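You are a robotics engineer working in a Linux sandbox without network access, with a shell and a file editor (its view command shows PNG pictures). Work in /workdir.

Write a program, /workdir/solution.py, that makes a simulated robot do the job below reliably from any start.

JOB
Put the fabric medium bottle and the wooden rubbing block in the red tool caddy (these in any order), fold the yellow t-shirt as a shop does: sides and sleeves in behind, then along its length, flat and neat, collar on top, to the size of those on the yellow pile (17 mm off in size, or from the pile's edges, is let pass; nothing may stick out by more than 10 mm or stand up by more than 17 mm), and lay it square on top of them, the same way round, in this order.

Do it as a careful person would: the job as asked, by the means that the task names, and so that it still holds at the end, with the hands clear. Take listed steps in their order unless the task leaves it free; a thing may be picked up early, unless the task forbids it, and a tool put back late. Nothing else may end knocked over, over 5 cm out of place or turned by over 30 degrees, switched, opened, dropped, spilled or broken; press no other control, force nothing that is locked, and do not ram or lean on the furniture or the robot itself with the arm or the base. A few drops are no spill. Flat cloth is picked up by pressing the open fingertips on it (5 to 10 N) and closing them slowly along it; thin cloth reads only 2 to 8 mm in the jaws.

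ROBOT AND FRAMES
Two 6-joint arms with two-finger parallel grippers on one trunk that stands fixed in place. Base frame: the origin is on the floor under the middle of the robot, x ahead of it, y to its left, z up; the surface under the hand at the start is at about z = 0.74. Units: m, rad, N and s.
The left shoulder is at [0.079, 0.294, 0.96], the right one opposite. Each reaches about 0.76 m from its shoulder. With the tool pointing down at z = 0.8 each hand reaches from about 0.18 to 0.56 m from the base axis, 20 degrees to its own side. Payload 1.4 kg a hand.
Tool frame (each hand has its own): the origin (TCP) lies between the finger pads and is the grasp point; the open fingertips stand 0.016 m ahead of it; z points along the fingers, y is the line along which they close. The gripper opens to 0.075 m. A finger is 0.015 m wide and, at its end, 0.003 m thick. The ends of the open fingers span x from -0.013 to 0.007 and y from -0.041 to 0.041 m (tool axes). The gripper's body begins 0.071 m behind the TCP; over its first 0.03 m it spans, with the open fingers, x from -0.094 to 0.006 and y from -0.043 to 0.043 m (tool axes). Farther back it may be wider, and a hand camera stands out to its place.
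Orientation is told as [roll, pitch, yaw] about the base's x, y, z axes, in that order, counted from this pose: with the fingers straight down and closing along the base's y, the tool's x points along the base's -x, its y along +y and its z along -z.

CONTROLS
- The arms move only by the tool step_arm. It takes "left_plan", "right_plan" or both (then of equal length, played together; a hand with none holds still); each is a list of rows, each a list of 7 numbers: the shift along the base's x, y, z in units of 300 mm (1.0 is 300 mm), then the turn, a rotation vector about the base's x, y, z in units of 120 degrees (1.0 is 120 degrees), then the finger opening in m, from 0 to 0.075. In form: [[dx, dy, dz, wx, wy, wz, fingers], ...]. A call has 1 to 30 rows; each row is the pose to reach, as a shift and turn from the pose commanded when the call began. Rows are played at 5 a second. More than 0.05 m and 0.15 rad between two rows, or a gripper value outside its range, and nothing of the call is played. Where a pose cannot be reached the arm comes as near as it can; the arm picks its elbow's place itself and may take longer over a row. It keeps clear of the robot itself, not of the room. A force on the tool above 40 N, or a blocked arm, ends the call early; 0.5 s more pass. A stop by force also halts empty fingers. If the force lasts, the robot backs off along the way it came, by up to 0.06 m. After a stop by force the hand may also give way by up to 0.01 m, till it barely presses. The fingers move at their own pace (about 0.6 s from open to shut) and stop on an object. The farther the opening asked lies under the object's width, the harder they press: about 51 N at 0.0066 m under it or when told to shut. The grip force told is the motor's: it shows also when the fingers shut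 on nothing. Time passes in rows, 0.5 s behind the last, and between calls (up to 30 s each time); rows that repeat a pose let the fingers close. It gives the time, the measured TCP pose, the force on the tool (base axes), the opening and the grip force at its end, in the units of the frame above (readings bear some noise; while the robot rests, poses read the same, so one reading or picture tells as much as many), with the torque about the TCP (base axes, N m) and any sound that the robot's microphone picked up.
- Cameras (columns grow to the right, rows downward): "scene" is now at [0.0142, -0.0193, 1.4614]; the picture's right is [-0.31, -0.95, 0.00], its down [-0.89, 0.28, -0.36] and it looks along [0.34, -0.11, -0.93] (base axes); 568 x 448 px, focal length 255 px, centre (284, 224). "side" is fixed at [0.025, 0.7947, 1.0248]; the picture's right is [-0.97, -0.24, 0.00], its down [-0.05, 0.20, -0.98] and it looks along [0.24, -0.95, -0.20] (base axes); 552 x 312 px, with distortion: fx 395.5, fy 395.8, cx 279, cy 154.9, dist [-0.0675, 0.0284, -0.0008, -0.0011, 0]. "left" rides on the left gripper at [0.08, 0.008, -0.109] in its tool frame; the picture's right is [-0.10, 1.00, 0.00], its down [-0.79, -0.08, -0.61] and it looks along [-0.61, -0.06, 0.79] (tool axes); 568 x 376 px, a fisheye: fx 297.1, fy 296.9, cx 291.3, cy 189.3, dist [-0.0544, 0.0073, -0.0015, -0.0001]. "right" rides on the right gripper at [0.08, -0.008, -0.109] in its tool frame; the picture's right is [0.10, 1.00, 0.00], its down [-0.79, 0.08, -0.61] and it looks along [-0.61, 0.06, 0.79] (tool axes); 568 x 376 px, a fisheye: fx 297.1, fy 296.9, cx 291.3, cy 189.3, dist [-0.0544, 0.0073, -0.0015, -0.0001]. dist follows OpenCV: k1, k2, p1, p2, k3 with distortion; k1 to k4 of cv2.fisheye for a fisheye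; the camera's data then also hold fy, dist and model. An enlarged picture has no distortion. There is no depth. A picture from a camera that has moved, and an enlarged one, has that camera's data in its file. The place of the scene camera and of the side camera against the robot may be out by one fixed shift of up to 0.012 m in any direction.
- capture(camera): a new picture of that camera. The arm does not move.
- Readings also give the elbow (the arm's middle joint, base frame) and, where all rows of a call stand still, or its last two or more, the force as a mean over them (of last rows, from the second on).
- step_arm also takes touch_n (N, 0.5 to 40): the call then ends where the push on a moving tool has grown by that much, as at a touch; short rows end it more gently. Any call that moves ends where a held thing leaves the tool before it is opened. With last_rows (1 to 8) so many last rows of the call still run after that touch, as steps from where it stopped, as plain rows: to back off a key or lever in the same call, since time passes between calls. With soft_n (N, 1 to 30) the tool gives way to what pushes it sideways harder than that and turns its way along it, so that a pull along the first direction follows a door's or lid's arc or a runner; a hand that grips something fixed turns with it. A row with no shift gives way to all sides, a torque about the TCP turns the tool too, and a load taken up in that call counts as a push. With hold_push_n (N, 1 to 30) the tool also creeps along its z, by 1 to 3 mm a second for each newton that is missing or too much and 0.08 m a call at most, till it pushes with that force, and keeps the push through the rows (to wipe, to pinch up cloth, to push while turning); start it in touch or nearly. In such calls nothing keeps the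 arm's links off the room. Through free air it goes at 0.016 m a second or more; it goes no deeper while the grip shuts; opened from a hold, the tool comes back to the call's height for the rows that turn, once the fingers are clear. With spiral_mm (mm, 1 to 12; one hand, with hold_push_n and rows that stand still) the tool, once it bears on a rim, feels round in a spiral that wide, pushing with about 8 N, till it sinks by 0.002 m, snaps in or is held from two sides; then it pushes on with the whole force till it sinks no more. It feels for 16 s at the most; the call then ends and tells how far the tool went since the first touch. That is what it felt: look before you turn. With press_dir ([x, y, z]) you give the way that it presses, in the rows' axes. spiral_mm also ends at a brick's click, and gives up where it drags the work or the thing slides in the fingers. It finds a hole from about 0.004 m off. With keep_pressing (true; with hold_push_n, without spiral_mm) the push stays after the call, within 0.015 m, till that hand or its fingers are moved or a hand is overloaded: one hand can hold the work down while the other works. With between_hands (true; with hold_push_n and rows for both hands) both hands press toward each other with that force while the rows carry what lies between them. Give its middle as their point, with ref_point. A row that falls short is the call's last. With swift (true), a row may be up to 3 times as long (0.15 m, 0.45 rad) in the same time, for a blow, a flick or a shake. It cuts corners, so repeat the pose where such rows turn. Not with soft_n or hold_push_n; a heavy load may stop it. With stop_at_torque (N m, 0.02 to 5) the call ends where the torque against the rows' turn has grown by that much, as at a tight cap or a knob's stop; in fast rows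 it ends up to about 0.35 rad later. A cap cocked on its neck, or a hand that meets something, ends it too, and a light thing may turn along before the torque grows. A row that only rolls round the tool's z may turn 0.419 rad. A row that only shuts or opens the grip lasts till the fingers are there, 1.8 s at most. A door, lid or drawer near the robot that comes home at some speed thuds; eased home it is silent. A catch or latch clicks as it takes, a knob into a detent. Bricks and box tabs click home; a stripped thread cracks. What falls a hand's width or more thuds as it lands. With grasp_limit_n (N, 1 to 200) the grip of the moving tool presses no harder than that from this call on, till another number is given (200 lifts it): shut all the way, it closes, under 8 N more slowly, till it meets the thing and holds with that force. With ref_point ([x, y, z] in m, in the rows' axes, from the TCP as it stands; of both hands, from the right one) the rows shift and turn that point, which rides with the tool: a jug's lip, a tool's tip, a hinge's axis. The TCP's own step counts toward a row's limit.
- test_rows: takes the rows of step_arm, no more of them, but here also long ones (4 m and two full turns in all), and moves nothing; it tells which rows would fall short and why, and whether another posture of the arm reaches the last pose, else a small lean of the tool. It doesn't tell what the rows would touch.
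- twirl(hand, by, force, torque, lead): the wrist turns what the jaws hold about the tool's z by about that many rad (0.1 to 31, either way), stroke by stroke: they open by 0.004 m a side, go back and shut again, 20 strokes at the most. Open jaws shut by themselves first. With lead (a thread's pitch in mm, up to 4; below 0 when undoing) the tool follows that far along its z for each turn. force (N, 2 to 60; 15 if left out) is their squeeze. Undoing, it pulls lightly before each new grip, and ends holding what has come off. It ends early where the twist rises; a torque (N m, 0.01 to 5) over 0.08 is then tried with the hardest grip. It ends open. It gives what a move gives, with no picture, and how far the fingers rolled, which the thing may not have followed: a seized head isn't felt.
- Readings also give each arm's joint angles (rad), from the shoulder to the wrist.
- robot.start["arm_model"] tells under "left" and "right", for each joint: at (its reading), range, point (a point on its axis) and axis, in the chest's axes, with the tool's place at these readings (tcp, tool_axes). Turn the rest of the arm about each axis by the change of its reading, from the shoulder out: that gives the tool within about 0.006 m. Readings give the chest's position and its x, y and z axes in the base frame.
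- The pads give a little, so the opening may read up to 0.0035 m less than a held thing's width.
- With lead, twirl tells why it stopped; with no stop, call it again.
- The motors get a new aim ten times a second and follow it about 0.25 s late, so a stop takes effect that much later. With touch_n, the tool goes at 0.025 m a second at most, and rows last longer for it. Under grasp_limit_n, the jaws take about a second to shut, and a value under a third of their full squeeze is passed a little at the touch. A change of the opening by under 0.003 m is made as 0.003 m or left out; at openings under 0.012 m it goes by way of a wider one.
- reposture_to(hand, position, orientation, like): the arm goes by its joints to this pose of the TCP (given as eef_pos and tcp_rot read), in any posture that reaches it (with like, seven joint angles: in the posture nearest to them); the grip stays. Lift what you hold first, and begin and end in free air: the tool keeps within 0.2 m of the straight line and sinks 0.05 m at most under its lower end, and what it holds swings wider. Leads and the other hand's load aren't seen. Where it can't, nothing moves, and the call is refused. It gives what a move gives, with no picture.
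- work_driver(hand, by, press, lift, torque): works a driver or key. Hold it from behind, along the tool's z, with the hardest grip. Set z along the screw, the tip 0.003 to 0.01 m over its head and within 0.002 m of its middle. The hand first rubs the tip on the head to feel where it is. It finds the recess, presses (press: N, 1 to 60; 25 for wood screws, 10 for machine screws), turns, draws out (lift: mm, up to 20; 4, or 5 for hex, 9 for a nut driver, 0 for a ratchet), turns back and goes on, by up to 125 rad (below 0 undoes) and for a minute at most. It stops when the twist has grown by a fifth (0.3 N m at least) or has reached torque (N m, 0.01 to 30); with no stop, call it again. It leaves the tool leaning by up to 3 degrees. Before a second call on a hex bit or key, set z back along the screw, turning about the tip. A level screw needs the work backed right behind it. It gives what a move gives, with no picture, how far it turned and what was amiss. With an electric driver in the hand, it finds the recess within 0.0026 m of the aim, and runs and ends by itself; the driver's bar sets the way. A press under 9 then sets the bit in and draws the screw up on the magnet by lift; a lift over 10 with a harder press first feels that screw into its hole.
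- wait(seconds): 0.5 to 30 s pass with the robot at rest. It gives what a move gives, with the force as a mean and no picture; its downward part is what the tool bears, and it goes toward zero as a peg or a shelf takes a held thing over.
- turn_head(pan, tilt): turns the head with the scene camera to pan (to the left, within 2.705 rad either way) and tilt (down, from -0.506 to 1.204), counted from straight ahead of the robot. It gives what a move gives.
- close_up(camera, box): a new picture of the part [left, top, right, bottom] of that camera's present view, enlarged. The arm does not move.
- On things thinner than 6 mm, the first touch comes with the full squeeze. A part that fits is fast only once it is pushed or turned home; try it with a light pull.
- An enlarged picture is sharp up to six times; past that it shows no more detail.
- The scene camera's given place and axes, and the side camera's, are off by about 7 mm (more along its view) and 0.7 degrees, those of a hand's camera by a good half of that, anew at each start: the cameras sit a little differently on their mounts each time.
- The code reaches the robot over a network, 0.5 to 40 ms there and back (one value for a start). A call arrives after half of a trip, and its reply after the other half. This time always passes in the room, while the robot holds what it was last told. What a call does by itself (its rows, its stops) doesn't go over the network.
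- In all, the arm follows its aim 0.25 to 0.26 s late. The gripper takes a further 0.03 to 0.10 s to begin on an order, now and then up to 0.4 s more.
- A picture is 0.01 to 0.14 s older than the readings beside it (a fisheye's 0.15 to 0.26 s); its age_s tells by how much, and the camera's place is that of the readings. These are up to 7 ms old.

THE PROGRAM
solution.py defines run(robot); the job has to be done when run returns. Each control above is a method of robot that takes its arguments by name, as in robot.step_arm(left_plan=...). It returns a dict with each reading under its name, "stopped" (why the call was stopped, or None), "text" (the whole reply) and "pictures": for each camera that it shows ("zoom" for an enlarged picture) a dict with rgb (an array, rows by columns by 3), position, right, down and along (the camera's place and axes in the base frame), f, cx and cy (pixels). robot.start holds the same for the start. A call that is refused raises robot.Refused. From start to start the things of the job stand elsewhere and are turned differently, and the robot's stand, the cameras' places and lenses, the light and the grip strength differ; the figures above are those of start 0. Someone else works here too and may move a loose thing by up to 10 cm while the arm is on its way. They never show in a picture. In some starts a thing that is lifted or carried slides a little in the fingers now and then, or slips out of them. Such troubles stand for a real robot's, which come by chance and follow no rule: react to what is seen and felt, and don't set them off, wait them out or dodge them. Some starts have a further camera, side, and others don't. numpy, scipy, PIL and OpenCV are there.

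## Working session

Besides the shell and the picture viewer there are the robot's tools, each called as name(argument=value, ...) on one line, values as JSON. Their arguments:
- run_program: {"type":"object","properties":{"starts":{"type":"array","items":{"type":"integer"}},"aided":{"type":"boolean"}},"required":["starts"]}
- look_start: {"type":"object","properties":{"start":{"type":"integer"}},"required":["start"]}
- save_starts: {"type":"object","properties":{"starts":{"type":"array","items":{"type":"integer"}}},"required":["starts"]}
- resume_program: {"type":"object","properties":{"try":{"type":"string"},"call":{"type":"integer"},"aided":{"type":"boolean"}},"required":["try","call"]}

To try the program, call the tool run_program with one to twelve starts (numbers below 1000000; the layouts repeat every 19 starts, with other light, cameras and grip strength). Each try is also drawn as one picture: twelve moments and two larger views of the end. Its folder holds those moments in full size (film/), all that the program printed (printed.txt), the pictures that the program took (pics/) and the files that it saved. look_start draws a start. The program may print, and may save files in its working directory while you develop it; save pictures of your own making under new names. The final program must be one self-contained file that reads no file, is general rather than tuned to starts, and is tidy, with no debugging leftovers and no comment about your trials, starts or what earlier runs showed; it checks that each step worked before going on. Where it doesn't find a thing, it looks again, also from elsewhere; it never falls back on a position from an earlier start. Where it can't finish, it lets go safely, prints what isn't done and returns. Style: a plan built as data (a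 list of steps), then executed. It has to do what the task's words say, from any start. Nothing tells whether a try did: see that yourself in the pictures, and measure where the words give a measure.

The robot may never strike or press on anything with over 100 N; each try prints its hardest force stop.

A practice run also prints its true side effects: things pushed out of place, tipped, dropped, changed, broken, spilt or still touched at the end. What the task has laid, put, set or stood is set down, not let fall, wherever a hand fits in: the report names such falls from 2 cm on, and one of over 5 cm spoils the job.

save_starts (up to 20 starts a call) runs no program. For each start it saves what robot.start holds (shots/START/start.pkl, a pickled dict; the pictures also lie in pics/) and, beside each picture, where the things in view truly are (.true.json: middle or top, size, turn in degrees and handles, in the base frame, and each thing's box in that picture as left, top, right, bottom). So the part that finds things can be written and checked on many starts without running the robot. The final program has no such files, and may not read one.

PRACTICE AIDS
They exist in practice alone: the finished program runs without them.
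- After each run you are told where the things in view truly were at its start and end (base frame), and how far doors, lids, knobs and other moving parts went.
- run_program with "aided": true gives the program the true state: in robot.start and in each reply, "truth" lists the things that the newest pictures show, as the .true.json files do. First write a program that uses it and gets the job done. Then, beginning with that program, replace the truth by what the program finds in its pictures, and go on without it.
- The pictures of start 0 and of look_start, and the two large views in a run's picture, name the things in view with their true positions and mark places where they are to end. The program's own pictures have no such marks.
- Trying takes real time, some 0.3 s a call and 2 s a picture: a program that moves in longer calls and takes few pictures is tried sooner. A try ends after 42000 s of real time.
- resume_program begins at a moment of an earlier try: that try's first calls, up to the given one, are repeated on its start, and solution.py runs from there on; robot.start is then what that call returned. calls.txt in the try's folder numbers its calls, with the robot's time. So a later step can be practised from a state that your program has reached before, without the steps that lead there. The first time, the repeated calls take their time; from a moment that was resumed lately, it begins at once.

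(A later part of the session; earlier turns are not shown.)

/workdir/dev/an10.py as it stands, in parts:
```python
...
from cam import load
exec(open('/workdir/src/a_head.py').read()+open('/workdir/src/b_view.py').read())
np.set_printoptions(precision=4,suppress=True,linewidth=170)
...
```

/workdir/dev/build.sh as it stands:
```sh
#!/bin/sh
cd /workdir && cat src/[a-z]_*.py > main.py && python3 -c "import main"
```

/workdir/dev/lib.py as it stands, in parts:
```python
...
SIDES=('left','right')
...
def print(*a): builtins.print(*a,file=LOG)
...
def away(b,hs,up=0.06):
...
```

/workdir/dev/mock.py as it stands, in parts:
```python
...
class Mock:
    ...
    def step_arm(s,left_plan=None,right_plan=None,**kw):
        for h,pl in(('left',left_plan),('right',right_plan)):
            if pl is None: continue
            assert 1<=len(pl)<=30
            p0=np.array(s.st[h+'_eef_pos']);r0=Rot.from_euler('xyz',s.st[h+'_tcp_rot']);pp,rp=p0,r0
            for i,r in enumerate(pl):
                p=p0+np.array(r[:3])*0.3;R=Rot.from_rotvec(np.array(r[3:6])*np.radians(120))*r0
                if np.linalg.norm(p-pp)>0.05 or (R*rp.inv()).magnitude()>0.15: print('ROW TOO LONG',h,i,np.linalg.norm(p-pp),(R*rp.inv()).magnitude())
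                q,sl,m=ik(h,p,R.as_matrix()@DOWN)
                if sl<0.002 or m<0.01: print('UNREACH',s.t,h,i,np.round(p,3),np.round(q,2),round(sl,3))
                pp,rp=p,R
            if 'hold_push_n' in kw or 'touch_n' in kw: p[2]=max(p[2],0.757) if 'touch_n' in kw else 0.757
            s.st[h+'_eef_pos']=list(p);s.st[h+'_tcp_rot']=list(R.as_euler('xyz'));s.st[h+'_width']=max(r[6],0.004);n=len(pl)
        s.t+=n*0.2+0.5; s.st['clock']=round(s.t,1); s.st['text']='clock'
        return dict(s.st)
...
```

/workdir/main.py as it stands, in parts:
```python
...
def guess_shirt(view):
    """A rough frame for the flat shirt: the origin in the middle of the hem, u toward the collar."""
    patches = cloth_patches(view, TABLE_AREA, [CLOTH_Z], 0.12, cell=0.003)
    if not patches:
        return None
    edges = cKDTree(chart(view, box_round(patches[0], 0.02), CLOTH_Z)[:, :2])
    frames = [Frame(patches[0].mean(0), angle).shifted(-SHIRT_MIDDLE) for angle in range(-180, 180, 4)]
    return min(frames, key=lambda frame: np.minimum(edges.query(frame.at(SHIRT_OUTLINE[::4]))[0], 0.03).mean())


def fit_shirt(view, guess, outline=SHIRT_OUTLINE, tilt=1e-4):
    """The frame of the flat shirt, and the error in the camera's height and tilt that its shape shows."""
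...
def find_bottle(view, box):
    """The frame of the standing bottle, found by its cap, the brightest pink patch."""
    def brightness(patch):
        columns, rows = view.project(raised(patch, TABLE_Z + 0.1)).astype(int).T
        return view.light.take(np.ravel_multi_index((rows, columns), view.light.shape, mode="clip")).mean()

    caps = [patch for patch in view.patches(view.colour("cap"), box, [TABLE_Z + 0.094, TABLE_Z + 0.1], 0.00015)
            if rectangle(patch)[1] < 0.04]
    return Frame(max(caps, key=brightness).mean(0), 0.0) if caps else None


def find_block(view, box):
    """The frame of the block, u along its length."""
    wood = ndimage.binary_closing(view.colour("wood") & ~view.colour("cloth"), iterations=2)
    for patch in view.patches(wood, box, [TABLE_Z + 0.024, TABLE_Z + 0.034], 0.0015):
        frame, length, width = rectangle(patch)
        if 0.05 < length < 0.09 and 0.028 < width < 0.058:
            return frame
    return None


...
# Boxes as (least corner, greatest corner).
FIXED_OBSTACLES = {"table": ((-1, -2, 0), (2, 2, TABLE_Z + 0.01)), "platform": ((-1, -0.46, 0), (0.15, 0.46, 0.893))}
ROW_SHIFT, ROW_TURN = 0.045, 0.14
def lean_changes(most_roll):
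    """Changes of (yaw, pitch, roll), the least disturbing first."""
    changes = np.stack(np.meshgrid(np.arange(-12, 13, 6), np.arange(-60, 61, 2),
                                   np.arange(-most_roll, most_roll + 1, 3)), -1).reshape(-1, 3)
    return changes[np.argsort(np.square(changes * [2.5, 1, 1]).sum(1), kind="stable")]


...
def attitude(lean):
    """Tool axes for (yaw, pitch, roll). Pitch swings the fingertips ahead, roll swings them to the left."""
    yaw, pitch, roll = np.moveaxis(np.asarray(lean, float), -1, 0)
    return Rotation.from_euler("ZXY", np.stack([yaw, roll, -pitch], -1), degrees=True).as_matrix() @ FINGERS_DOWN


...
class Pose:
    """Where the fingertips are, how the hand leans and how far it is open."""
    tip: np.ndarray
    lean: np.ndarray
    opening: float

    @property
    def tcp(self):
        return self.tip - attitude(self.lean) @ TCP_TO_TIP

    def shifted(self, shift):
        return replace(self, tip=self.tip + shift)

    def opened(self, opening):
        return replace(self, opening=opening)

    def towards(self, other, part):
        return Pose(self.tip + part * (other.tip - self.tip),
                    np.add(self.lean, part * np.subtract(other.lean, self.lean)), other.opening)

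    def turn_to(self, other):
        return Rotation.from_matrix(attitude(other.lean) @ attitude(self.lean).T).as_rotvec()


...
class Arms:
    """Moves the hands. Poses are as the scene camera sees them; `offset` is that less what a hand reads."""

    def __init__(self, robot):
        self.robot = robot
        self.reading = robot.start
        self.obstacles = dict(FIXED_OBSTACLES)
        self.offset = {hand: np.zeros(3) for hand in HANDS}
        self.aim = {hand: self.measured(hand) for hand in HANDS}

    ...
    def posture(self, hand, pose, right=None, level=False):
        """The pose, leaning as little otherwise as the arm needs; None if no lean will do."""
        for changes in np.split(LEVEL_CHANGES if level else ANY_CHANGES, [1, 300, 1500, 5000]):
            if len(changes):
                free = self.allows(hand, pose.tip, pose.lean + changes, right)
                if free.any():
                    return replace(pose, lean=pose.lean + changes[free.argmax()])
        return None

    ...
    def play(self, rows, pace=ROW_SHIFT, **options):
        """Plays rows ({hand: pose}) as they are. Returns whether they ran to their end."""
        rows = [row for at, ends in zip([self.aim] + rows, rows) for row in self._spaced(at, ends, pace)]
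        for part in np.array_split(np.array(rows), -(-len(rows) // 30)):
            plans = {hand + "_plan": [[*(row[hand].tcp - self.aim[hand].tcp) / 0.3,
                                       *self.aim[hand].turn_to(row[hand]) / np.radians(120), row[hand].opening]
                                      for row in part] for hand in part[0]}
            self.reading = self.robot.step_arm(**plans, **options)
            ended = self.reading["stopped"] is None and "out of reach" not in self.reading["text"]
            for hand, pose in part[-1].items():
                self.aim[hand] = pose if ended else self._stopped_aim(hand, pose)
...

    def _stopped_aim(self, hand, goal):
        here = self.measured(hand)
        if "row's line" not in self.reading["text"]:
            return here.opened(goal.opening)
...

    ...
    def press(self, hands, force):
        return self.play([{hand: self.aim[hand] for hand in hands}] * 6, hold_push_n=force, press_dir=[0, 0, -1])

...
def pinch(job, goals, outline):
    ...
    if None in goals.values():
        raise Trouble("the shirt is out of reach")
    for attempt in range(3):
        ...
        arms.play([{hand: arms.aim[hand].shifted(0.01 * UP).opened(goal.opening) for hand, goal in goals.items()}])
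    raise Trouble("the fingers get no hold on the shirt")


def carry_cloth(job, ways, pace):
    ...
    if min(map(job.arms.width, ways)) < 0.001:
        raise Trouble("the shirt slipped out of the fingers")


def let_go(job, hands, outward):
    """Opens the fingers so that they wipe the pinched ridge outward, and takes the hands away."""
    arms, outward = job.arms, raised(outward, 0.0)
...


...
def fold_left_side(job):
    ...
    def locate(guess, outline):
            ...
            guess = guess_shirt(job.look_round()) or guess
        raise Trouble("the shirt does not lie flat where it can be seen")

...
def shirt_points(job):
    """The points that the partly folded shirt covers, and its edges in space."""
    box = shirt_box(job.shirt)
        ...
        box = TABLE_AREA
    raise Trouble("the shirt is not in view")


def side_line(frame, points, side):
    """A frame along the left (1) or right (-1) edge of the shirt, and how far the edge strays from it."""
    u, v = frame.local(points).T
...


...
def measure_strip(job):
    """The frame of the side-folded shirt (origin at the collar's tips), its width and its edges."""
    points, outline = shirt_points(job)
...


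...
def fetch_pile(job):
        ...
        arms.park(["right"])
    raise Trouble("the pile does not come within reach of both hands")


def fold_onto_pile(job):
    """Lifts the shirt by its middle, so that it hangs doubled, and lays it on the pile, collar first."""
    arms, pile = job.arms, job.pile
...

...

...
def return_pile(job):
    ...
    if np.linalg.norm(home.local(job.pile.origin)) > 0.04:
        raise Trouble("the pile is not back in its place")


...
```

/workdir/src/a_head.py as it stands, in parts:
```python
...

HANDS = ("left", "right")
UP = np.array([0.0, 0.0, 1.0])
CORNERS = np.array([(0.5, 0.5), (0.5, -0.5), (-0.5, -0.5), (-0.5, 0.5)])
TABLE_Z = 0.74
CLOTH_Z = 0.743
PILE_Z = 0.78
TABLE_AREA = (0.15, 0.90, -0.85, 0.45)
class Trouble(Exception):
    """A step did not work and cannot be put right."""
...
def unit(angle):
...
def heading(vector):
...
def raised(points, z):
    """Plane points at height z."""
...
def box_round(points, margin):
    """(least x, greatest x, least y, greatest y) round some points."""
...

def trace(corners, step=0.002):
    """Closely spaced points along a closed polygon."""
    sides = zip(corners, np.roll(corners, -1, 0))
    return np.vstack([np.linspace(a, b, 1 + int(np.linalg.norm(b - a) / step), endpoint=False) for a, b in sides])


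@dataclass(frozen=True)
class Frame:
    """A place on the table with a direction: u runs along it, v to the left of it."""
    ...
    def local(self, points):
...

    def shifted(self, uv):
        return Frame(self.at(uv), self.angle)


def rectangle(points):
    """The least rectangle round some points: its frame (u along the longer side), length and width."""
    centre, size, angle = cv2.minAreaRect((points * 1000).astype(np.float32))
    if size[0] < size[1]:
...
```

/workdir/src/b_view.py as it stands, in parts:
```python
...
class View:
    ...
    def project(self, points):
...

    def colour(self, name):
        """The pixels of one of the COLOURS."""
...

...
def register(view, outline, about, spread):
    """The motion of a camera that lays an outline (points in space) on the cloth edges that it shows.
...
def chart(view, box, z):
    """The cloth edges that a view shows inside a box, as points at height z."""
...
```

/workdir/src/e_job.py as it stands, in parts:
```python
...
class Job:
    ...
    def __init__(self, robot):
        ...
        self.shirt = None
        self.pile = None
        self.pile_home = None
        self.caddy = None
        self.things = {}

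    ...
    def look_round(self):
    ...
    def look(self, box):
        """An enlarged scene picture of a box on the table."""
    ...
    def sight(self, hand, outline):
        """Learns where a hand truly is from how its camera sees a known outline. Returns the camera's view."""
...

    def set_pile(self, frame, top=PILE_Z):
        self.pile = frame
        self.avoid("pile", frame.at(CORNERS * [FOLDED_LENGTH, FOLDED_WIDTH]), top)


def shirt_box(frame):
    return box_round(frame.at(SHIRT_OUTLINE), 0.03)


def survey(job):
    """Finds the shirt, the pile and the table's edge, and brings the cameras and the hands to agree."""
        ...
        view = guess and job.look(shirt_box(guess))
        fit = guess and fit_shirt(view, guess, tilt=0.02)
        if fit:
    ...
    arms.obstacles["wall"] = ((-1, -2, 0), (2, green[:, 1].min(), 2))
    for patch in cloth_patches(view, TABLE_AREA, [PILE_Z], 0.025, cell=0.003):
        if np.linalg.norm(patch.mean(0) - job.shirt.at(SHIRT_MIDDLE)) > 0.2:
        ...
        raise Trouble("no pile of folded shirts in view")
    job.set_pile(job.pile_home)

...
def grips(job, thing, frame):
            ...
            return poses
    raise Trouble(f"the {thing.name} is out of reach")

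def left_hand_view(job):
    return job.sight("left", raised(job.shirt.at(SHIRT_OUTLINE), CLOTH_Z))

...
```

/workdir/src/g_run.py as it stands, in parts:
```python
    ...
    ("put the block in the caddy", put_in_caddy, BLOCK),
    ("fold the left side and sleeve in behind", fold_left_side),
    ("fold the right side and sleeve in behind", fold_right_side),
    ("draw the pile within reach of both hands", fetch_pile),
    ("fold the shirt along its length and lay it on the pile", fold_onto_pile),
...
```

View /workdir/dev/t.png

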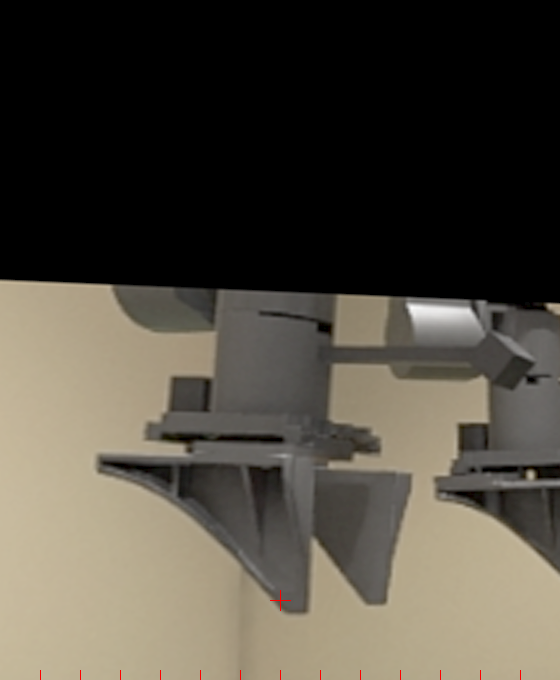

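```bash
cd /workdir; cp -r src dev/src_old
cat > src/d_arms.py <<'E'

# ---------------------------------------------------------------- arms

SHOULDERS = {"left": np.array([0.06, 0.3, 0.96]), "right": np.array([0.06, -0.3, 0.96])}
OTHER = {"left": "right", "right": "left"}
UPPER_ARM, FOREARM, CRANK = 0.264, np.hypot(0.245, 0.06), np.arctan2(0.06, 0.245)
JOINT_LOWS = np.array([-1.536, 0.035, -1.536, 0.035, -2.059]) + 0.05
JOINT_HIGHS = np.array([2.059, 3.054, 1.536, 3.107, 2.059]) - 0.05
LEAST_SLACK = 0.022
FINGERS_DOWN = np.diag([-1.0, 1.0, -1.0])
TCP_TO_TIP = np.array([-0.003, 0.0, 0.016])
# What sticks out of a hand, in tool axes from the fingertips: the wrist, the camera, the racks and
# the heels of the fingers; and the room that each needs from things.
HAND_PARTS = np.array([(-0.041, 0, -0.1823), (0.083, 0, -0.125), (-0.04, 0.08, -0.10), (-0.04, -0.08, -0.10),
                       (-0.091, 0.043, -0.087), (-0.091, -0.043, -0.087)])
PART_ROOM = np.array([0.05, 0.035, 0.02, 0.02, 0.01, 0.01])
# The room that the upper arm, the forearm and the hand's parts need from the other arm.
ARM_ROOM = np.array([0.085] * 4 + [0.065] + [0.075] * 5 + [0.05] + [0.075, 0.025, 0.02, 0.02, 0.02, 0.02])
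# Boxes as (least corner, greatest corner).
FIXED_OBSTACLES = {"table": ((-1, -2, 0), (2, 2, TABLE_Z + 0.005)), "platform": ((-1, -0.46, 0), (0.15, 0.46, 0.893))}
ROW_SHIFT, ROW_TURN = 0.045, 0.14
DOWNWARD = {"press_dir": [0, 0, -1]}


def lean_changes(most_yaw, most_roll):
    """Changes of (yaw, pitch, roll), the least disturbing first."""
    changes = np.stack(np.meshgrid(np.arange(-most_yaw, most_yaw + 1, 6), np.arange(-60, 61, 2),
                                   np.arange(-most_roll, most_roll + 1, 3)), -1).reshape(-1, 3)
    return changes[np.argsort(np.square(changes * [1.5, 1, 1]).sum(1), kind="stable")]


ANY_CHANGES, PINCH_CHANGES, PUSH_CHANGES = lean_changes(12, 63), lean_changes(18, 3), lean_changes(0, 12)


def attitude(lean):
    """Tool axes for (yaw, pitch, roll). Pitch swings the fingertips ahead, roll swings them to the left."""
    yaw, pitch, roll = np.moveaxis(np.asarray(lean, float), -1, 0)
    return Rotation.from_euler("ZXY", np.stack([yaw, roll, -pitch], -1), degrees=True).as_matrix() @ FINGERS_DOWN


@dataclass(frozen=True)
class Pose:
    """Where the fingertips are, how the hand leans and how far it is open."""
    tip: np.ndarray
    lean: np.ndarray
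    opening: float

    @property
    def tcp(self):
        return self.tip - attitude(self.lean) @ TCP_TO_TIP

    def shifted(self, shift):
        return replace(self, tip=self.tip + shift)

    def opened(self, opening):
        return replace(self, opening=opening)

    def towards(self, other, part):
        return Pose(self.tip + part * (other.tip - self.tip),
                    np.add(self.lean, part * np.subtract(other.lean, self.lean)), other.opening)

    def row_to(self, other):
        turn = Rotation.from_matrix(attitude(other.lean) @ attitude(self.lean).T).as_rotvec()
        return [*(other.tcp - self.tcp) / 0.3, *turn / np.radians(120), other.opening]


PARKED = {"left": Pose(np.array([0.38, 0.42, 1.12]), (15, 60, 0), 0.045),
          "right": Pose(np.array([0.42, -0.42, 1.28]), (-15, 80, 0), 0.045)}


def arm_shape(hand, tip, axes):
    """For each set of tool axes: points along the arm, and how much more it could stretch (0 past a joint's end)."""
    parts = tip + HAND_PARTS @ axes.transpose(0, 2, 1)
    wrist = parts[:, 0] - SHOULDERS[hand]
    azimuth = np.arctan2(wrist[:, 1], wrist[:, 0])
    turned = Rotation.from_euler("z", -azimuth[:, None]).as_matrix() @ axes @ FINGERS_DOWN
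    pitch = np.arctan2(turned[:, 0, 2], turned[:, 2, 2])
    # Places in the arm's plane are complex numbers: up + outward * 1j.
    far = wrist[:, 2] + 1j * (np.hypot(wrist[:, 0], wrist[:, 1]) - 0.02) + 0.074 * np.exp(1j * pitch)
    bend = np.arccos(np.clip((abs(far) ** 2 - UPPER_ARM ** 2 - FOREARM ** 2) / (2 * UPPER_ARM * FOREARM), -1, 1))
    shoulder = np.angle(far) - np.angle(UPPER_ARM + FOREARM * np.exp(1j * bend))
    joints = np.stack([shoulder, bend + CRANK, pitch + np.pi - shoulder - bend - CRANK,
                       np.arccos(np.clip(turned[:, 1, 2], -1, 1)), np.arctan2(turned[:, 1, 0], turned[:, 1, 1])], 1)
    chain = np.hstack([np.outer(np.exp(1j * shoulder), np.linspace(0.05, UPPER_ARM, 5)),
                       far[:, None] - np.outer(np.exp(1j * (shoulder + bend + CRANK)), np.linspace(0.245, 0, 6))])
    outward, azimuth = chain.imag + 0.02, azimuth[:, None]
    links = SHOULDERS[hand] + np.stack([outward * np.cos(azimuth), outward * np.sin(azimuth), chain.real], -1)
    within = ((joints > JOINT_LOWS) & (joints < JOINT_HIGHS)).all(1)
    return np.concatenate([links, parts], 1), (UPPER_ARM + FOREARM - abs(far)) * within


def spaced(at, ends, pace):
    """Evenly spaced rows ({hand: pose}) from one row to another."""
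    need = max(max(np.linalg.norm(end.tip - at[hand].tip) / pace,
                   np.linalg.norm(np.radians(np.subtract(end.lean, at[hand].lean))) / ROW_TURN)
               for hand, end in ends.items())
    count = max(1, int(np.ceil(need - 1e-6)))
    return [{hand: at[hand].towards(end, k / count) for hand, end in ends.items()} for k in range(1, count + 1)]


class Arms:
    """Moves the hands. Poses are as the scene camera sees them; `offset` is that less what a hand reads."""

    def __init__(self, robot):
        self.robot = robot
        self.reading = robot.start
        self.obstacles = dict(FIXED_OBSTACLES)
        self.offset = {hand: np.zeros(3) for hand in HANDS}
        self.aim = {hand: self.measured(hand) for hand in HANDS}

    def width(self, hand):
        return self.reading[hand + "_width"]

    def measured(self, hand):
        turn = Rotation.from_euler("xyz", self.reading[hand + "_tcp_rot"])
        yaw, roll, pitch = turn.as_euler("ZXY", degrees=True)
        tip = self.reading[hand + "_eef_pos"] + turn.apply(FINGERS_DOWN @ TCP_TO_TIP) + self.offset[hand]
        return Pose(tip, np.array([yaw, -pitch, roll]), min(self.width(hand), 0.075))

    def set_offset(self, hand, offset):
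        self.aim[hand] = self.aim[hand].shifted(offset - self.offset[hand])
        self.offset[hand] = offset

    def allows(self, hand, tip, leans, other=None, margin=0.005, slack=LEAST_SLACK):
        """For each lean, whether the hand can be at tip with it, clear of things and of the other hand's pose."""
        points, spare = arm_shape(hand, tip - self.offset[hand], attitude(np.atleast_2d(leans)))
        free = spare > slack
        parts = points[:, -len(HAND_PARTS):] + self.offset[hand]
        for low, high in self.obstacles.values():
            free &= (np.linalg.norm(parts - np.clip(parts, low, high), axis=2) > PART_ROOM).all(1)
        if other is not None:
            others = arm_shape(OTHER[hand], other.tip - self.offset[OTHER[hand]], attitude([other.lean]))[0][0]
            gaps = np.linalg.norm(points[free][:, :, None] - others, axis=3) - ARM_ROOM - ARM_ROOM[:, None]
            free[free] = (gaps > margin).all((1, 2))
        return free

    def posture(self, hand, pose, changes=ANY_CHANGES, **limits):
        """The pose, leaning as little otherwise as the arm needs; None if no lean will do."""
        for some in np.split(changes, [1, 100, 500, 1500, 3000, 6000]):
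            if len(some):
                free = self.allows(hand, pose.tip, pose.lean + some, **limits)
                if free.any():
                    return replace(pose, lean=pose.lean + some[free.argmax()])
        return None

    def move(self, ways, pace=ROW_SHIFT):
        """Takes each hand through its list of poses, leaning as it has to. Returns whether they got through."""
        for margin in (0.005, 0.02, 0.035):
            rows = self._route(ways, pace, margin)
            samples = [rows[k] for k in np.linspace(0, len(rows) - 1, min(len(rows), 30)).round().astype(int)]
            if self.robot.test_rows(**self._plans(samples))["every row is in reach"]:
                return self.play(rows)
        raise Trouble("an arm finds no clear way")

    def _route(self, ways, pace, margin):
        """The rows along the ways. Where both hands move, the left one makes room for the right one."""
        rows, at = [], self.aim
        for leg in zip(*ways.values()):
            ends = dict(zip(ways, leg))
            for row in spaced(at, ends, pace):
                for hand in sorted(row, reverse=True):
                    other = None if hand == "right" and "left" in row else {**self.aim, **row}[OTHER[hand]]
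                    row[hand] = (self.posture(hand, row[hand], other=other, margin=margin)
                                 or self.posture(hand, row[hand], other=other, margin=-0.01, slack=0.008) or row[hand])
                rows.append(row)
            at = ends
        return rows

    def _plans(self, rows):
        return {hand + "_plan": [self.aim[hand].row_to(row[hand]) for row in rows] for hand in rows[0]}

    def play(self, rows, pace=ROW_SHIFT, **options):
        """Plays rows ({hand: pose}) as they are. Returns whether they ran to their end."""
        rows = [row for at, ends in zip([self.aim] + rows, rows) for row in spaced(at, ends, pace)]
        for part in np.array_split(np.array(rows), -(-len(rows) // 30)):
            self.reading = self.robot.step_arm(**self._plans(part), **options)
            ended = self.reading["stopped"] is None and "out of reach" not in self.reading["text"]
            for hand, pose in part[-1].items():
                self.aim[hand] = pose if ended else self._stopped_aim(hand, pose)
                if "hold_push_n" in options:
                    sink = self.measured(hand).tip[2] - 0.006 - self.aim[hand].tip[2]
                    self.aim[hand] = self.aim[hand].shifted(sink * UP)
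            if not ended:
                return False
        return True

    def _stopped_aim(self, hand, goal):
        here = self.measured(hand)
        if "row's line" not in self.reading["text"]:
            return here.opened(goal.opening)
        way = goal.tip - self.aim[hand].tip
        return self.aim[hand].towards(goal, (here.tip - self.aim[hand].tip) @ way / max(way @ way, 1e-12))

    def settle(self, goals, keep=np.eye(3)):
        """Takes up most of the lag of the soft joints. `keep` projects out directions that must not be forced."""
        misses = {hand: keep @ (goal.tip - self.measured(hand).tip) for hand, goal in goals.items()}
        row = {hand: self.aim[hand].shifted(np.clip(0.7 * miss, -0.012, 0.012))
               for hand, miss in misses.items() if np.linalg.norm(miss) > 0.0035}
        if row:
            self.play([row])

    def grip(self, hands, opening, **options):
        return self.play([{hand: self.aim[hand].opened(opening) for hand in hands}], **options)

    def touch_down(self, hands, force):
        """Lets the hands creep down, from up to 4 cm, until they press with the force."""
        return self.play([{hand: self.aim[hand] for hand in hands}] * 11, hold_push_n=force, **DOWNWARD)

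    def park(self, hands=HANDS, rise=0.05):
        self.move({hand: [self.aim[hand].shifted(rise * UP), PARKED[hand]] for hand in hands})
E
python3 - <<'E'
import re
s=open('src/a_head.py').read()
s=s.replace('''def trace(corners, step=0.002):
    """Closely spaced points along a closed polygon."""
    sides = zip(corners, np.roll(corners, -1, 0))
    return np.vstack([np.linspace(a, b, 1 + int(np.linalg.norm(b - a) / step), endpoint=False) for a, b in sides])
''','''def trace(corners, step=0.002):
    """Closely spaced points along a line of corners."""
    corners = np.asarray(corners)
    return np.vstack([np.linspace(a, b, 1 + int(np.linalg.norm(b - a) / step), endpoint=False)
                      for a, b in zip(corners, corners[1:])])
''')
s=s.replace('''    def shifted(self, uv):
        return Frame(self.at(uv), self.angle)
''','''    def shifted(self, uv):
        return Frame(self.at(uv), self.angle)

    def place(self, outline):
        """Points (u, v, z) in space."""
        return np.column_stack([self.at(outline[:, :2]), outline[:, 2]])
''')
open('src/a_head.py','w').write(s)
s=open('src/b_view.py').read()
s=s.replace('''    def colour(self, name):''','''    def sample(self, image, points):
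        """What an image of this view holds at some points in space."""
        columns, rows = self.project(points).astype(int).T
        return image.take(np.ravel_multi_index((rows, columns), image.shape, mode="clip"))

    def colour(self, name):''')
open('src/b_view.py','w').write(s)
E
cat > src/c_find.py <<'E'

# ---------------------------------------------------------------- finding things

# The left half of the flat shirt: u from the hem to the collar, v from the middle line.
HALF_SHIRT = np.array([(0, 0), (0, 0.1665), (0.2605, 0.1665), (0.2463, 0.2037), (0.336, 0.26), (0.345, 0.255),
                       (0.398, 0.1645), (0.4263, 0.0943), (0.4364, 0.0683), (0.4496, 0.0544),
                       (0.438, 0.035), (0.434, 0)])
SHIRT_OUTLINE = raised(trace(np.vstack([HALF_SHIRT * [1, -1], HALF_SHIRT[-2::-1]])), CLOTH_Z)
SHIRT_MIDDLE, PRINT_ON_SHIRT = np.array([0.227, 0.0]), np.array([0.276, 0.017])

# A shirt of the pile, from its middle: the rim that shows from the robot, and the oval of its print.
FOLDED_LENGTH, FOLDED_WIDTH = 0.227, 0.184
PRINT_ON_PILE, PRINT_RADII = np.array([-0.057, 0.017]), np.array([0.0355, 0.057])
CIRCLE = unit(np.arange(0, 360, 2)).T
PILE_RIM = trace([(-0.09, -0.087), (-0.07, -0.09), (-0.01, -0.094), (0.087, -0.091), (0.0914, -0.085), (0.099, -0.058),
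                  (0.109, -0.044), (0.102, -0.025), (0.0974, 0.002), (0.102, 0.035), (0.1095, 0.053), (0.103, 0.06)])
PILE_OUTLINE = np.vstack([raised(PILE_RIM, PILE_Z - 0.009), raised(PRINT_ON_PILE + CIRCLE * PRINT_RADII, PILE_Z - 0.002)])

CADDY_SIZE, CADDY_HEIGHT = np.array([0.19, 0.13]), 0.04


def cloth_patches(view, box, heights, least_area, cell=0.001):
    cloth = view.colour("cloth") | view.colour("orange")
    if not cloth.any():
        return []
    lit = view.light > np.percentile(view.light[cloth], 75) - 1.0
    return view.patches(ndimage.binary_closing(cloth & lit, iterations=2), box, heights, least_area, cell)


def guess_shirt(view):
    """A rough frame for the flat shirt: the origin in the middle of the hem, u toward the collar."""
    patches = cloth_patches(view, TABLE_AREA, [CLOTH_Z], 0.12, cell=0.003)
    if not patches:
        return None
    edges = cKDTree(chart(view, box_round(patches[0], 0.02), CLOTH_Z))
    frames = [Frame(patches[0].mean(0), angle).shifted(-SHIRT_MIDDLE) for angle in range(-180, 180, 4)]
    return min(frames, key=lambda frame: np.minimum(edges.query(frame.place(SHIRT_OUTLINE[::4]))[0], 0.03).mean())


def fit_outline(view, guess, outline, tilt=1e-4):
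    """The frame in which an outline lies on the cloth, and the error in the camera's height and tilt that it shows."""
    motion, matched = register(view, guess.place(outline), view.position, [0.03, 0.03, tilt, tilt, tilt, 0.1])
    if matched < 200:
        return None
    turn, foot = -np.degrees(motion[5]), view.position[:2]
    frame = Frame(Frame(foot, turn).at(guess.origin - foot - motion[:2]), guess.angle + turn)
    return frame, motion * [0, 0, 1, 1, 1, 0]


def find_prints(view, box, z):
    """The frames of the blue ovals on the shirts' chests: u toward the collar, the long axis along v."""
    cloth = view.colour("cloth") | view.colour("orange")
    for oval in view.patches(ndimage.binary_closing(view.colour("print"), iterations=2), box, [z], 0.004):
        spreads, axes = np.linalg.eigh(np.cov(oval.T))
        frame = Frame(oval.mean(0), (heading(axes[:, 0]) + 90) % 180 - 90)
        around = raised(frame.at(CIRCLE * (PRINT_RADII + 0.008)), z)
        if 4 * np.sqrt(spreads[1]) < 0.15 and view.sample(cloth, around).mean() > 0.7:
            yield frame


def find_caddy(view, box):
    for patch in view.patches(ndimage.binary_closing(view.colour("caddy"), iterations=3), box,
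                              [TABLE_Z + 0.008, TABLE_Z + CADDY_HEIGHT - 0.002], 0.008, cell=0.002):
        frame, *size = rectangle(patch)
        if np.abs(size - CADDY_SIZE).max() < 0.028:
            return frame
    return None


def find_bottle(view, box):
    """The frame of the standing bottle, found by its cap, the brightest pink patch."""
    caps = [patch for patch in view.patches(view.colour("cap"), box, [TABLE_Z + 0.094, TABLE_Z + 0.1], 0.00015)
            if rectangle(patch)[1] < 0.04]
    caps.sort(key=lambda patch: view.sample(view.light, raised(patch, TABLE_Z + 0.1)).mean())
    return Frame(caps[-1].mean(0), 0.0) if caps else None


def find_block(view, box):
    """The frame of the block, u along its length."""
    wood = ndimage.binary_closing(view.colour("wood") & ~view.colour("cloth"), iterations=2)
    for patch in view.patches(wood, box, [TABLE_Z + 0.024, TABLE_Z + 0.034], 0.0015):
        frame, length, width = rectangle(patch)
        if 0.05 < length < 0.09 and 0.028 < width < 0.058:
            return frame
    return None
E
python3 - <<'E'
s=open('src/e_job.py').read()
s=s.replace("return box_round(frame.at(SHIRT_OUTLINE), 0.03)","return box_round(frame.place(SHIRT_OUTLINE), 0.03)")
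s=s.replace("fit = guess and fit_shirt(view, guess, tilt=0.02)","fit = guess and fit_outline(view, guess, SHIRT_OUTLINE, tilt=0.02)")
s=s.replace('''raised(job.shirt.at(SHIRT_OUTLINE), CLOTH_Z)''','job.shirt.place(SHIRT_OUTLINE)')
s=s.replace('''def survey(job):''','''def see_print(job, near, z):
    """Looks for the print on top of the pile, first near a point, then all over the table. Also returns the view."""
    for _ in range(3):
        box = box_round(near, 0.19)
        view = job.look(box)
        for oval in find_prints(view, box, z):
            if not is_shirts_print(job, oval) and np.linalg.norm(oval.origin - near) < 0.12:
                return oval, view
        ovals = find_prints(job.look(TABLE_AREA), TABLE_AREA, z)
        near = next((oval.at(-PRINT_ON_PILE) for oval in ovals if not is_shirts_print(job, oval)), near)
    raise Trouble("the pile is not in view")


def is_shirts_print(job, oval):
    return job.shirt is not None and np.linalg.norm(oval.origin - job.shirt.at(PRINT_ON_SHIRT)) < 0.1


def see_pile(job, near):
    """The frame of the top shirt of the pile: the origin in its middle, u toward the collar."""
    oval, view = see_print(job, near, PILE_Z)
    guess = oval.shifted(-PRINT_ON_PILE)
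    return (fit_outline(view, guess, PILE_OUTLINE) or [guess])[0]


def survey(job):''')
a=s.index('    for patch in cloth_patches(view, TABLE_AREA, [PILE_Z]'); b=s.index('    job.set_pile(job.pile_home)')
s=s[:a]+'''    others = [patch.mean(0) for patch in cloth_patches(view, TABLE_AREA, [PILE_Z], 0.02, cell=0.003)
              if np.linalg.norm(patch.mean(0) - job.shirt.at(SHIRT_MIDDLE)) > 0.2]
    job.pile_home = see_pile(job, (others or [job.shirt.origin])[0])
'''+s[b:]
open('src/e_job.py','w').write(s)
E
cat > src/f_fold.py <<'E'

# ---------------------------------------------------------------- cloth

PINCH_OPENING, PINCH_PUSH = 0.045, 5
BOTH_PLIES, ONE_PLY = 0.0023, 0.0013
RIDGE = 0.018
LEVEL = np.diag([1.0, 1.0, 0.0])


def touching_height(pose):
    """How high the fingertips' middle is when their lowest corner is on the cloth."""
    return CLOTH_Z + np.abs(np.sin(np.radians(pose.lean[1:]))) @ [0.01, pose.opening / 2]


def pinch_pose(job, hand, point, yaw, pitch, **limits):
    pose = Pose(raised(point, CLOTH_Z + 0.005), np.array([yaw, pitch, 0]), PINCH_OPENING)
    return job.arms.posture(hand, pose, PINCH_CHANGES, **limits)


def pinch(job, places, outline, least=BOTH_PLIES):
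    """Presses the open fingertips on the cloth and closes them along it.

    places gives each hand's (point, yaw, pitch); outline is cloth for the hands' cameras to go by.
    """
    arms = job.arms

    def poses(height, widening):
        found = {hand: pinch_pose(job, hand, *place) or pinch_pose(job, hand, *place, slack=0.012)
                 for hand, place in places.items()}
        if None in found.values():
            raise Trouble("the shirt is out of reach")
        return {hand: pose.shifted(height * UP).opened(pose.opening + widening) for hand, pose in found.items()}

    for attempt in range(4):
        arms.move({hand: [pose] for hand, pose in poses(0.055, 0.005 * attempt).items()})
        for hand in places:
            job.sight(hand, outline)
        low = poses(0.02, 0.005 * attempt)
        arms.play([low], pace=0.02)
        arms.settle(low, keep=LEVEL)
        arms.touch_down(places, PINCH_PUSH)
        for hand, pose in low.items():
            error = touching_height(pose) - arms.measured(hand).tip[2]
            arms.set_offset(hand, arms.offset[hand] + np.clip(error, -0.02, 0.02) * UP)
        arms.grip(places, 0.0, hold_push_n=PINCH_PUSH, **DOWNWARD)
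        places = {hand: place for hand, place in places.items()
                  if not (least if attempt < 2 else ONE_PLY) <= arms.width(hand) < 0.016}
        if not places:
            return
        arms.play([{hand: arms.aim[hand].shifted(0.01 * UP).opened(low[hand].opening) for hand in places}])
    raise Trouble("the fingers get no hold on the shirt")


def carry_cloth(job, ways, pace):
    if not job.arms.move(ways, pace):
        raise Trouble("an arm was stopped while it carried the shirt")
    if min(map(job.arms.width, ways)) < 0.001:
        raise Trouble("the shirt slipped out of the fingers")


def let_go(job, outward):
    """Opens the fingers so that they wipe the pinched ridge outward, and takes the hands away."""
    arms, outward = job.arms, raised(outward, 0.0)
    arms.play([{hand: arms.aim[hand].shifted(0.008 * outward).opened(0.024) for hand in HANDS}])
    arms.move({hand: [arms.aim[hand].shifted(0.012 * outward + 0.03 * UP),
                      arms.aim[hand].shifted(0.012 * outward + 0.09 * UP), PARKED[hand]] for hand in HANDS})


# ---------------------------------------------------------------- the sides

HEM_POINT, SHOULDER_POINT = np.array([0.02, 0.092]), np.array([0.392, 0.092])
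NEAREST_HEM, STRIP_ANGLE, STRIP_Y = 0.24, -5.0, 0.02
TAUT = 0.012
# The way of the held line as (distance to the right of where it ends, height): hanging free, down to
# the right so that the right side lies face down, and back over it so that the left side goes under.
ZIGZAG = [(0.0, 0.355)] * 4 + [(0.06, 0.312), (0.211, 0.16), (0.178, 0.16), (0.068, 0.052), (RIDGE, 0.012)]


def locate_shirt(job, guess, outline):
    for _ in range(2):
        view = job.look(shirt_box(guess))
        fit = fit_outline(view, guess, outline)
        if fit:
            return fit[0], chart(view, shirt_box(fit[0]), CLOTH_Z)
        guess = guess_shirt(job.look_round()) or guess
    raise Trouble("the shirt does not lie flat where it can be seen")


def take_hem(job):
    """Pinches the left fold line at the hem, and draws the shirt in till the right hand reaches its other end."""
    arms = job.arms
    shirt, outline = locate_shirt(job, job.shirt, SHIRT_OUTLINE)
    pinch(job, {"left": (shirt.at(HEM_POINT), shirt.angle, 0)}, outline)
    draw = (HEM_POINT - SHIRT_MIDDLE) / np.linalg.norm(HEM_POINT - SHIRT_MIDDLE)
    for pull in np.arange(0, 0.16, 0.005):
        job.shirt = shirt.shifted(pull * draw)
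        right = pinch_pose(job, "right", job.shirt.at(SHOULDER_POINT), shirt.angle, 25, slack=0.035)
        if job.shirt.origin[0] < 0.212 or (right and right.lean[1] < 34):
            break
    hem = arms.measured("left").tip + raised(job.shirt.origin - shirt.origin, 0.008)
    left = Pose(hem, np.array([*arms.aim["left"].lean[:2], -10]), 0.0)
    right = pinch_pose(job, "right", job.shirt.at(SHOULDER_POINT), shirt.angle, 25)
    carry_cloth(job, {"left": [arms.posture("left", left, other=right, margin=0.025) or left]}, 0.02)


def take_shoulder(job):
    job.shirt, outline = locate_shirt(job, job.shirt, SHIRT_OUTLINE[SHIRT_OUTLINE[:, 0] > 0.24])
    pinch(job, {"right": (job.shirt.at(SHOULDER_POINT), job.shirt.angle, 25)}, outline)


def fold_sides(job):
    """Lifts the shirt by the held line and lays it down in a zigzag, which puts both sides in behind."""
    arms = job.arms
    y = min(STRIP_Y, arms.obstacles["caddy"][0][1] - 0.015)
    crease = Frame(np.array([np.clip(job.table_edge, NEAREST_HEM, NEAREST_HEM + 0.015), y]), STRIP_ANGLE)
    held = {hand: arms.measured(hand) for hand in HANDS}
    line = held["right"].tip - held["left"].tip
    ways = {}
    for hand, u in (("left", -TAUT / 2), ("right", np.linalg.norm(line) + TAUT / 2)):
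        lean = np.array([arms.aim[hand].lean[0] + crease.angle - heading(line), arms.aim[hand].lean[1], 0])
        ways[hand] = [replace(arms.aim[hand], tip=held[hand].tip + 0.04 * UP)]
        ways[hand] += [Pose(raised(crease.at((HEM_POINT[0] + u, -aside)), CLOTH_Z + height), lean, 0.0)
                       for aside, height in ZIGZAG]
    carry_cloth(job, ways, pace=0.025)
    across = raised(crease.axes[1], 0.0)
    arms.settle({hand: way[-1] for hand, way in ways.items()}, keep=np.outer(across, across))
    let_go(job, crease.axes[1])
    job.shirt = crease.shifted((0, -FOLDED_WIDTH / 2))


def shirt_points(job):
    """The points that the partly folded shirt covers, and its edges in space."""
    box = box_round(job.shirt.at(SHIRT_MIDDLE + CORNERS * [0.45, FOLDED_WIDTH]), 0.06)
    for _ in range(2):
        view = job.look(box)
        patches = cloth_patches(view, box, [CLOTH_Z + 0.004], 0.04)
        if patches:
            points = min(patches, key=lambda patch: np.linalg.norm(patch.mean(0) - job.shirt.at(SHIRT_MIDDLE)))
            edges = chart(view, box, CLOTH_Z + 0.004)
            return points, edges[cKDTree(points[::7]).query(edges[:, :2])[0] < 0.01]
        box = TABLE_AREA
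    raise Trouble("the shirt is not in view")


def side_line(frame, points, side):
    """A frame along the left (1) or right (-1) edge of the shirt, and how far the edge strays from it."""
    u, v = frame.local(points).T
    stations = np.arange(0.06, 0.39, 0.01)
    edge = np.array([side * np.max(side * v[abs(u - station) < 0.002], initial=-1.0) for station in stations])
    slope, offset = np.polyfit(stations, edge, 1)
    stray = np.abs(edge - offset - slope * stations).max()
    return Frame(frame.at((0, offset)), frame.angle + np.degrees(np.arctan(slope))), stray


def measure_strip(job):
    """The frame of the side-folded shirt (origin at the collar's tips), its width and its edges."""
    points, outline = shirt_points(job)
    left, right = (side_line(job.shirt, points, side)[0] for side in (1, -1))
    job.shirt = Frame((left.origin + right.origin) / 2, (left.angle + right.angle) / 2)
    width = np.linalg.norm(left.at(SHIRT_MIDDLE) - right.at(SHIRT_MIDDLE))
    u, v = job.shirt.local(points).T
    collar = np.mean([u[(side * v > 0) & (side * v < 0.07)].max() for side in (1, -1)])
    return job.shirt.shifted((collar, 0)), width, outline


# ---------------------------------------------------------------- the pile

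# How the right hand may be held to push the pile from its left (1) or right (-1) side, as (yaw, pitch).
PUSH_LEANS = {1: [(90, -12), (-90, 44)], -1: [(-90, 0)]}


def stroke(job, goal, side, lean):
    """The right hand's poses, as far as it reaches, for pushing the pile to goal from one side."""
    pile, poses = job.pile, []
    way = pile.local(goal.origin)
    contact = np.array([-0.6 * np.clip(way[0] / max(abs(way[1]), 0.01), -0.5, 0.5), side]) * FOLDED_WIDTH / 2
    frames = [pile.shifted((0, side * 0.024))] + [
        Frame(pile.at(part * way), pile.angle + part * (goal.angle - pile.angle))
        for part in np.linspace(0, 1, 2 + int(abs(way[1]) / 0.015))]
    for frame in frames:
        job.set_pile(frame if poses else pile, job.pile_top)
        pose = Pose(raised(frame.at(contact), TABLE_Z + 0.012), np.array([frame.angle + lean[0], lean[1], 0]), 0.075)
        pose = job.arms.posture("right", pose, PUSH_CHANGES if side < 0 else PUSH_CHANGES[:9])
        if pose is None:
            break
        poses.append(pose)
    return poses


def push_pile(job, goal, side):
    """Slides the pile toward goal with two fingertips against its foot. Returns whether the hand could."""
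    arms, pile = job.arms, job.pile
    strokes = []
    for lean in PUSH_LEANS[side]:
        job.set_pile(pile, job.pile_top)
        poses = stroke(job, goal, side, lean)
        strokes.append((len(poses), poses, job.pile))
    _, poses, end = max(strokes, key=lambda each: each[0])
    job.set_pile(pile, job.pile_top)
    if len(poses) < 3:
        return False
    arms.move({"right": [poses[0].shifted(0.085 * UP)]})
    arms.play([{"right": poses[0].shifted(0.022 * UP)}], pace=0.02)
    arms.touch_down(["right"], 2)
    level = arms.aim["right"].tip[2] - poses[0].tip[2]
    arms.play([{"right": pose.shifted(level * UP)} for pose in poses], hold_push_n=2, **DOWNWARD)
    job.set_pile(end, job.pile_top)
    arms.play([{"right": arms.aim["right"].shifted(raised(0.02 * side * end.axes[1], 0.012))}])
    arms.park(["right"], rise=0.09)
    return True


def fetch_pile(job):
    """Slides the pile up beside the shirt."""
    _, width, _ = measure_strip(job)
    for _ in range(4):
        job.set_pile(see_pile(job, job.pile.origin), PILE_Z)
        goal = Frame(np.array([max(0.37, job.table_edge + 0.085), 0.0]), np.clip(job.pile.angle, 0, 8))
        overlap = job.shirt.local(goal.at(CORNERS * [FOLDED_LENGTH, FOLDED_WIDTH]))[:, 1].max() + width / 2
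        goal = Frame(goal.origin - (0, overlap + 0.035), goal.angle)
        if job.pile.origin[1] > goal.origin[1] - 0.025:
            return
        if not push_pile(job, goal, -1):
            break
    raise Trouble("the pile does not come within reach of both hands")


def fold_onto_pile(job):
    """Lifts the shirt by its middle, so that it hangs doubled, and lays it on the pile, collar first."""
    arms, pile = job.arms, job.pile
    strip, width, outline = measure_strip(job)
    reach = width / 2 - 0.018

    def over_pile(hand, u, v, height, opening=0.0):
        return Pose(raised(pile.at((u, v)), PILE_Z + height), np.array([pile.angle - 80 * SIDES[hand], 25, 0]), opening)

    at_strip = dict(arms.offset)
    arms.move({hand: [over_pile(hand, -0.085, side * reach, 0.06, 0.045)] for hand, side in SIDES.items()})
    for hand in HANDS:
        job.sight(hand, pile.place(PILE_OUTLINE))
    at_pile = dict(arms.offset)
    for hand in HANDS:
        arms.set_offset(hand, at_strip[hand])

    pinch(job, {hand: (strip.at((-FOLDED_LENGTH - 0.005, side * reach)), strip.angle - 80 * side, 25)
                for hand, side in SIDES.items()}, outline)
    held = {hand: arms.measured(hand) for hand in HANDS}
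    carry_cloth(job, {hand: [replace(arms.aim[hand], tip=held[hand].tip + 0.262 * UP)] for hand in HANDS}, 0.025)
    ways = {}
    for hand, side in SIDES.items():
        arms.set_offset(hand, at_pile[hand])
        u, v = strip.local(held[hand].tip)
        u, v = u + FOLDED_LENGTH / 2 + RIDGE, v + side * 0.003
        start = over_pile(hand, FOLDED_LENGTH / 2 + 0.02, v, 0.225)
        ways[hand] = [start] * 4 + [over_pile(hand, u + 0.04, v, 0.045), over_pile(hand, u, v, 0.022)]
    carry_cloth(job, ways, 0.022)
    along = raised(pile.axes[0], 0.0)
    arms.settle({hand: way[-1] for hand, way in ways.items()}, keep=np.outer(along, along))
    let_go(job, -pile.axes[0])
    job.shirt = None
    job.set_pile(pile, PILE_Z + 0.025)


def return_pile(job):
    """Pushes the pile back to its place, following it by the print of the shirt that now lies on top."""
    home = job.pile_home
    marker, _ = see_print(job, job.pile.origin, job.pile_top)
    slip, twist = marker.local(job.pile.origin), job.pile.angle - marker.angle
    for _ in range(4):
        if home.local(job.pile.origin)[1] < 0.01 or not push_pile(job, home, 1):
            break
        marker, _ = see_print(job, job.pile.origin, job.pile_top)
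        job.set_pile(Frame(marker.at(slip), marker.angle + twist), job.pile_top)
    if np.linalg.norm(home.local(job.pile.origin)) > 0.04:
        raise Trouble("the pile is not back in its place")

E
python3 - <<'E'
s=open('src/a_head.py').read()
s=s.replace('HANDS = ("left", "right")','HANDS = ("left", "right")\nSIDES = {"left": 1, "right": -1}')
open('src/a_head.py','w').write(s)
s=open('src/e_job.py').read()
s=s.replace('''    def set_pile(self, frame, top=PILE_Z):
        self.pile = frame
''','''    def set_pile(self, frame, top):
        self.pile, self.pile_top = frame, top
''').replace("        self.pile = None\n","        self.pile = None\n        self.pile_top = None\n").replace("job.set_pile(job.pile_home)","job.set_pile(job.pile_home, PILE_Z)")
open('src/e_job.py','w').write(s)
s=open('src/g_run.py').read()
s=s.replace('''    ("fold the left side and sleeve in behind", fold_left_side),
    ("fold the right side and sleeve in behind", fold_right_side),
''','''    ("take the shirt by the hem", take_hem),
    ("take the shirt by the shoulder", take_shoulder),
    ("fold the sides and sleeves in behind", fold_sides),
''')
open('src/g_run.py','w').write(s)
E
sh dev/build.sh; cat dev/mock.py dev/dry.py | head -90
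```

```text
import pickle,json,glob,numpy as np,sys,os
from scipy.spatial.transform import Rotation as Rot
sys.path.insert(0,'/workdir/dev')
from kin import ik,DOWN
class Mock:
    class Refused(Exception): pass
    def __init__(s,i):
        s.start=pickle.load(open(f'/workdir/shots/{i%19}/start.pkl','rb'))
        T={}
        for f in glob.glob(f'/workdir/shots/{i%19}/pics/*.true.json'):
            for t in json.load(open(f))['things']: T[t['name']]=t
        s.start['truth']=list(T.values()); s.st=dict(s.start); s.st.pop('truth'); s.t=0
    def step_arm(s,left_plan=None,right_plan=None,**kw):
        for h,pl in(('left',left_plan),('right',right_plan)):
            if pl is None: continue
            assert 1<=len(pl)<=30
            p0=np.array(s.st[h+'_eef_pos']);r0=Rot.from_euler('xyz',s.st[h+'_tcp_rot']);pp,rp=p0,r0
            for i,r in enumerate(pl):
                p=p0+np.array(r[:3])*0.3;R=Rot.from_rotvec(np.array(r[3:6])*np.radians(120))*r0
                if np.linalg.norm(p-pp)>0.05 or (R*rp.inv()).magnitude()>0.15: print('ROW TOO LONG',h,i,np.linalg.norm(p-pp),(R*rp.inv()).magnitude())
                q,sl,m=ik(h,p,R.as_matrix()@DOWN)
                if sl<0.002 or m<0.01: print('UNREACH',s.t,h,i,np.round(p,3),np.round(q,2),round(sl,3))
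                pp,rp=p,R
            if 'hold_push_n' in kw or 'touch_n' in kw: p[2]=max(p[2],0.757) if 'touch_n' in kw else 0.757
            s.st[h+'_eef_pos']=list(p);s.st[h+'_tcp_rot']=list(R.as_euler('xyz'));s.st[h+'_width']=max(r[6],0.004);n=len(pl)
        s.t+=n*0.2+0.5; s.st['clock']=round(s.t,1); s.st['text']='clock'
        return dict(s.st)
    def turn_head(s,**k): return dict(s.st)
    def capture(s,camera): return dict(s.st)
    def close_up(s,camera,box): return dict(s.st,pictures=dict(zoom=None))
import os,sys
os.makedirs('/tmp/dry',exist_ok=True);os.chdir('/tmp/dry');open('log.txt','w')
sys.path[:0]=['/workdir/dev','/workdir']
import lib,mock,solution,numpy as np
sp=lib.spin
def spin(b,pts,C1,**k):
    sp(b,pts,C1,**k)
    f=lambda u,v:[C1[0]+v,C1[1]-(u-0.225),0.742]
    b.T['yellow t-shirt']=dict(b.shirt(),own_corners=[f(0,.167),f(0,-.167),f(.346,-.252),f(.346,.252)],neck=f(.434,0))
solution.spin=spin
sf=lib.side_fold
def side_fold(b,A,B,A1,B1,*a,**k):
    sf(b,A,B,A1,B1,*a,**k); t=b.shirt(); d=np.r_[A1-A-[0.012,0],0]
    b.T['yellow t-shirt']=dict(t,own_corners=(np.array(t['own_corners'])+d).tolist(),neck=(np.array(t['neck'])+d).tolist())
solution.side_fold=side_fold
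for s in solution.EXP:
    solution.START=s; print('==',s); m=mock.Mock(s); solution.run(m); print(m.t)
os.system('grep -E "BAD|pitch|PITCH|UNREACH" log.txt | tr "\n" ";"')
```

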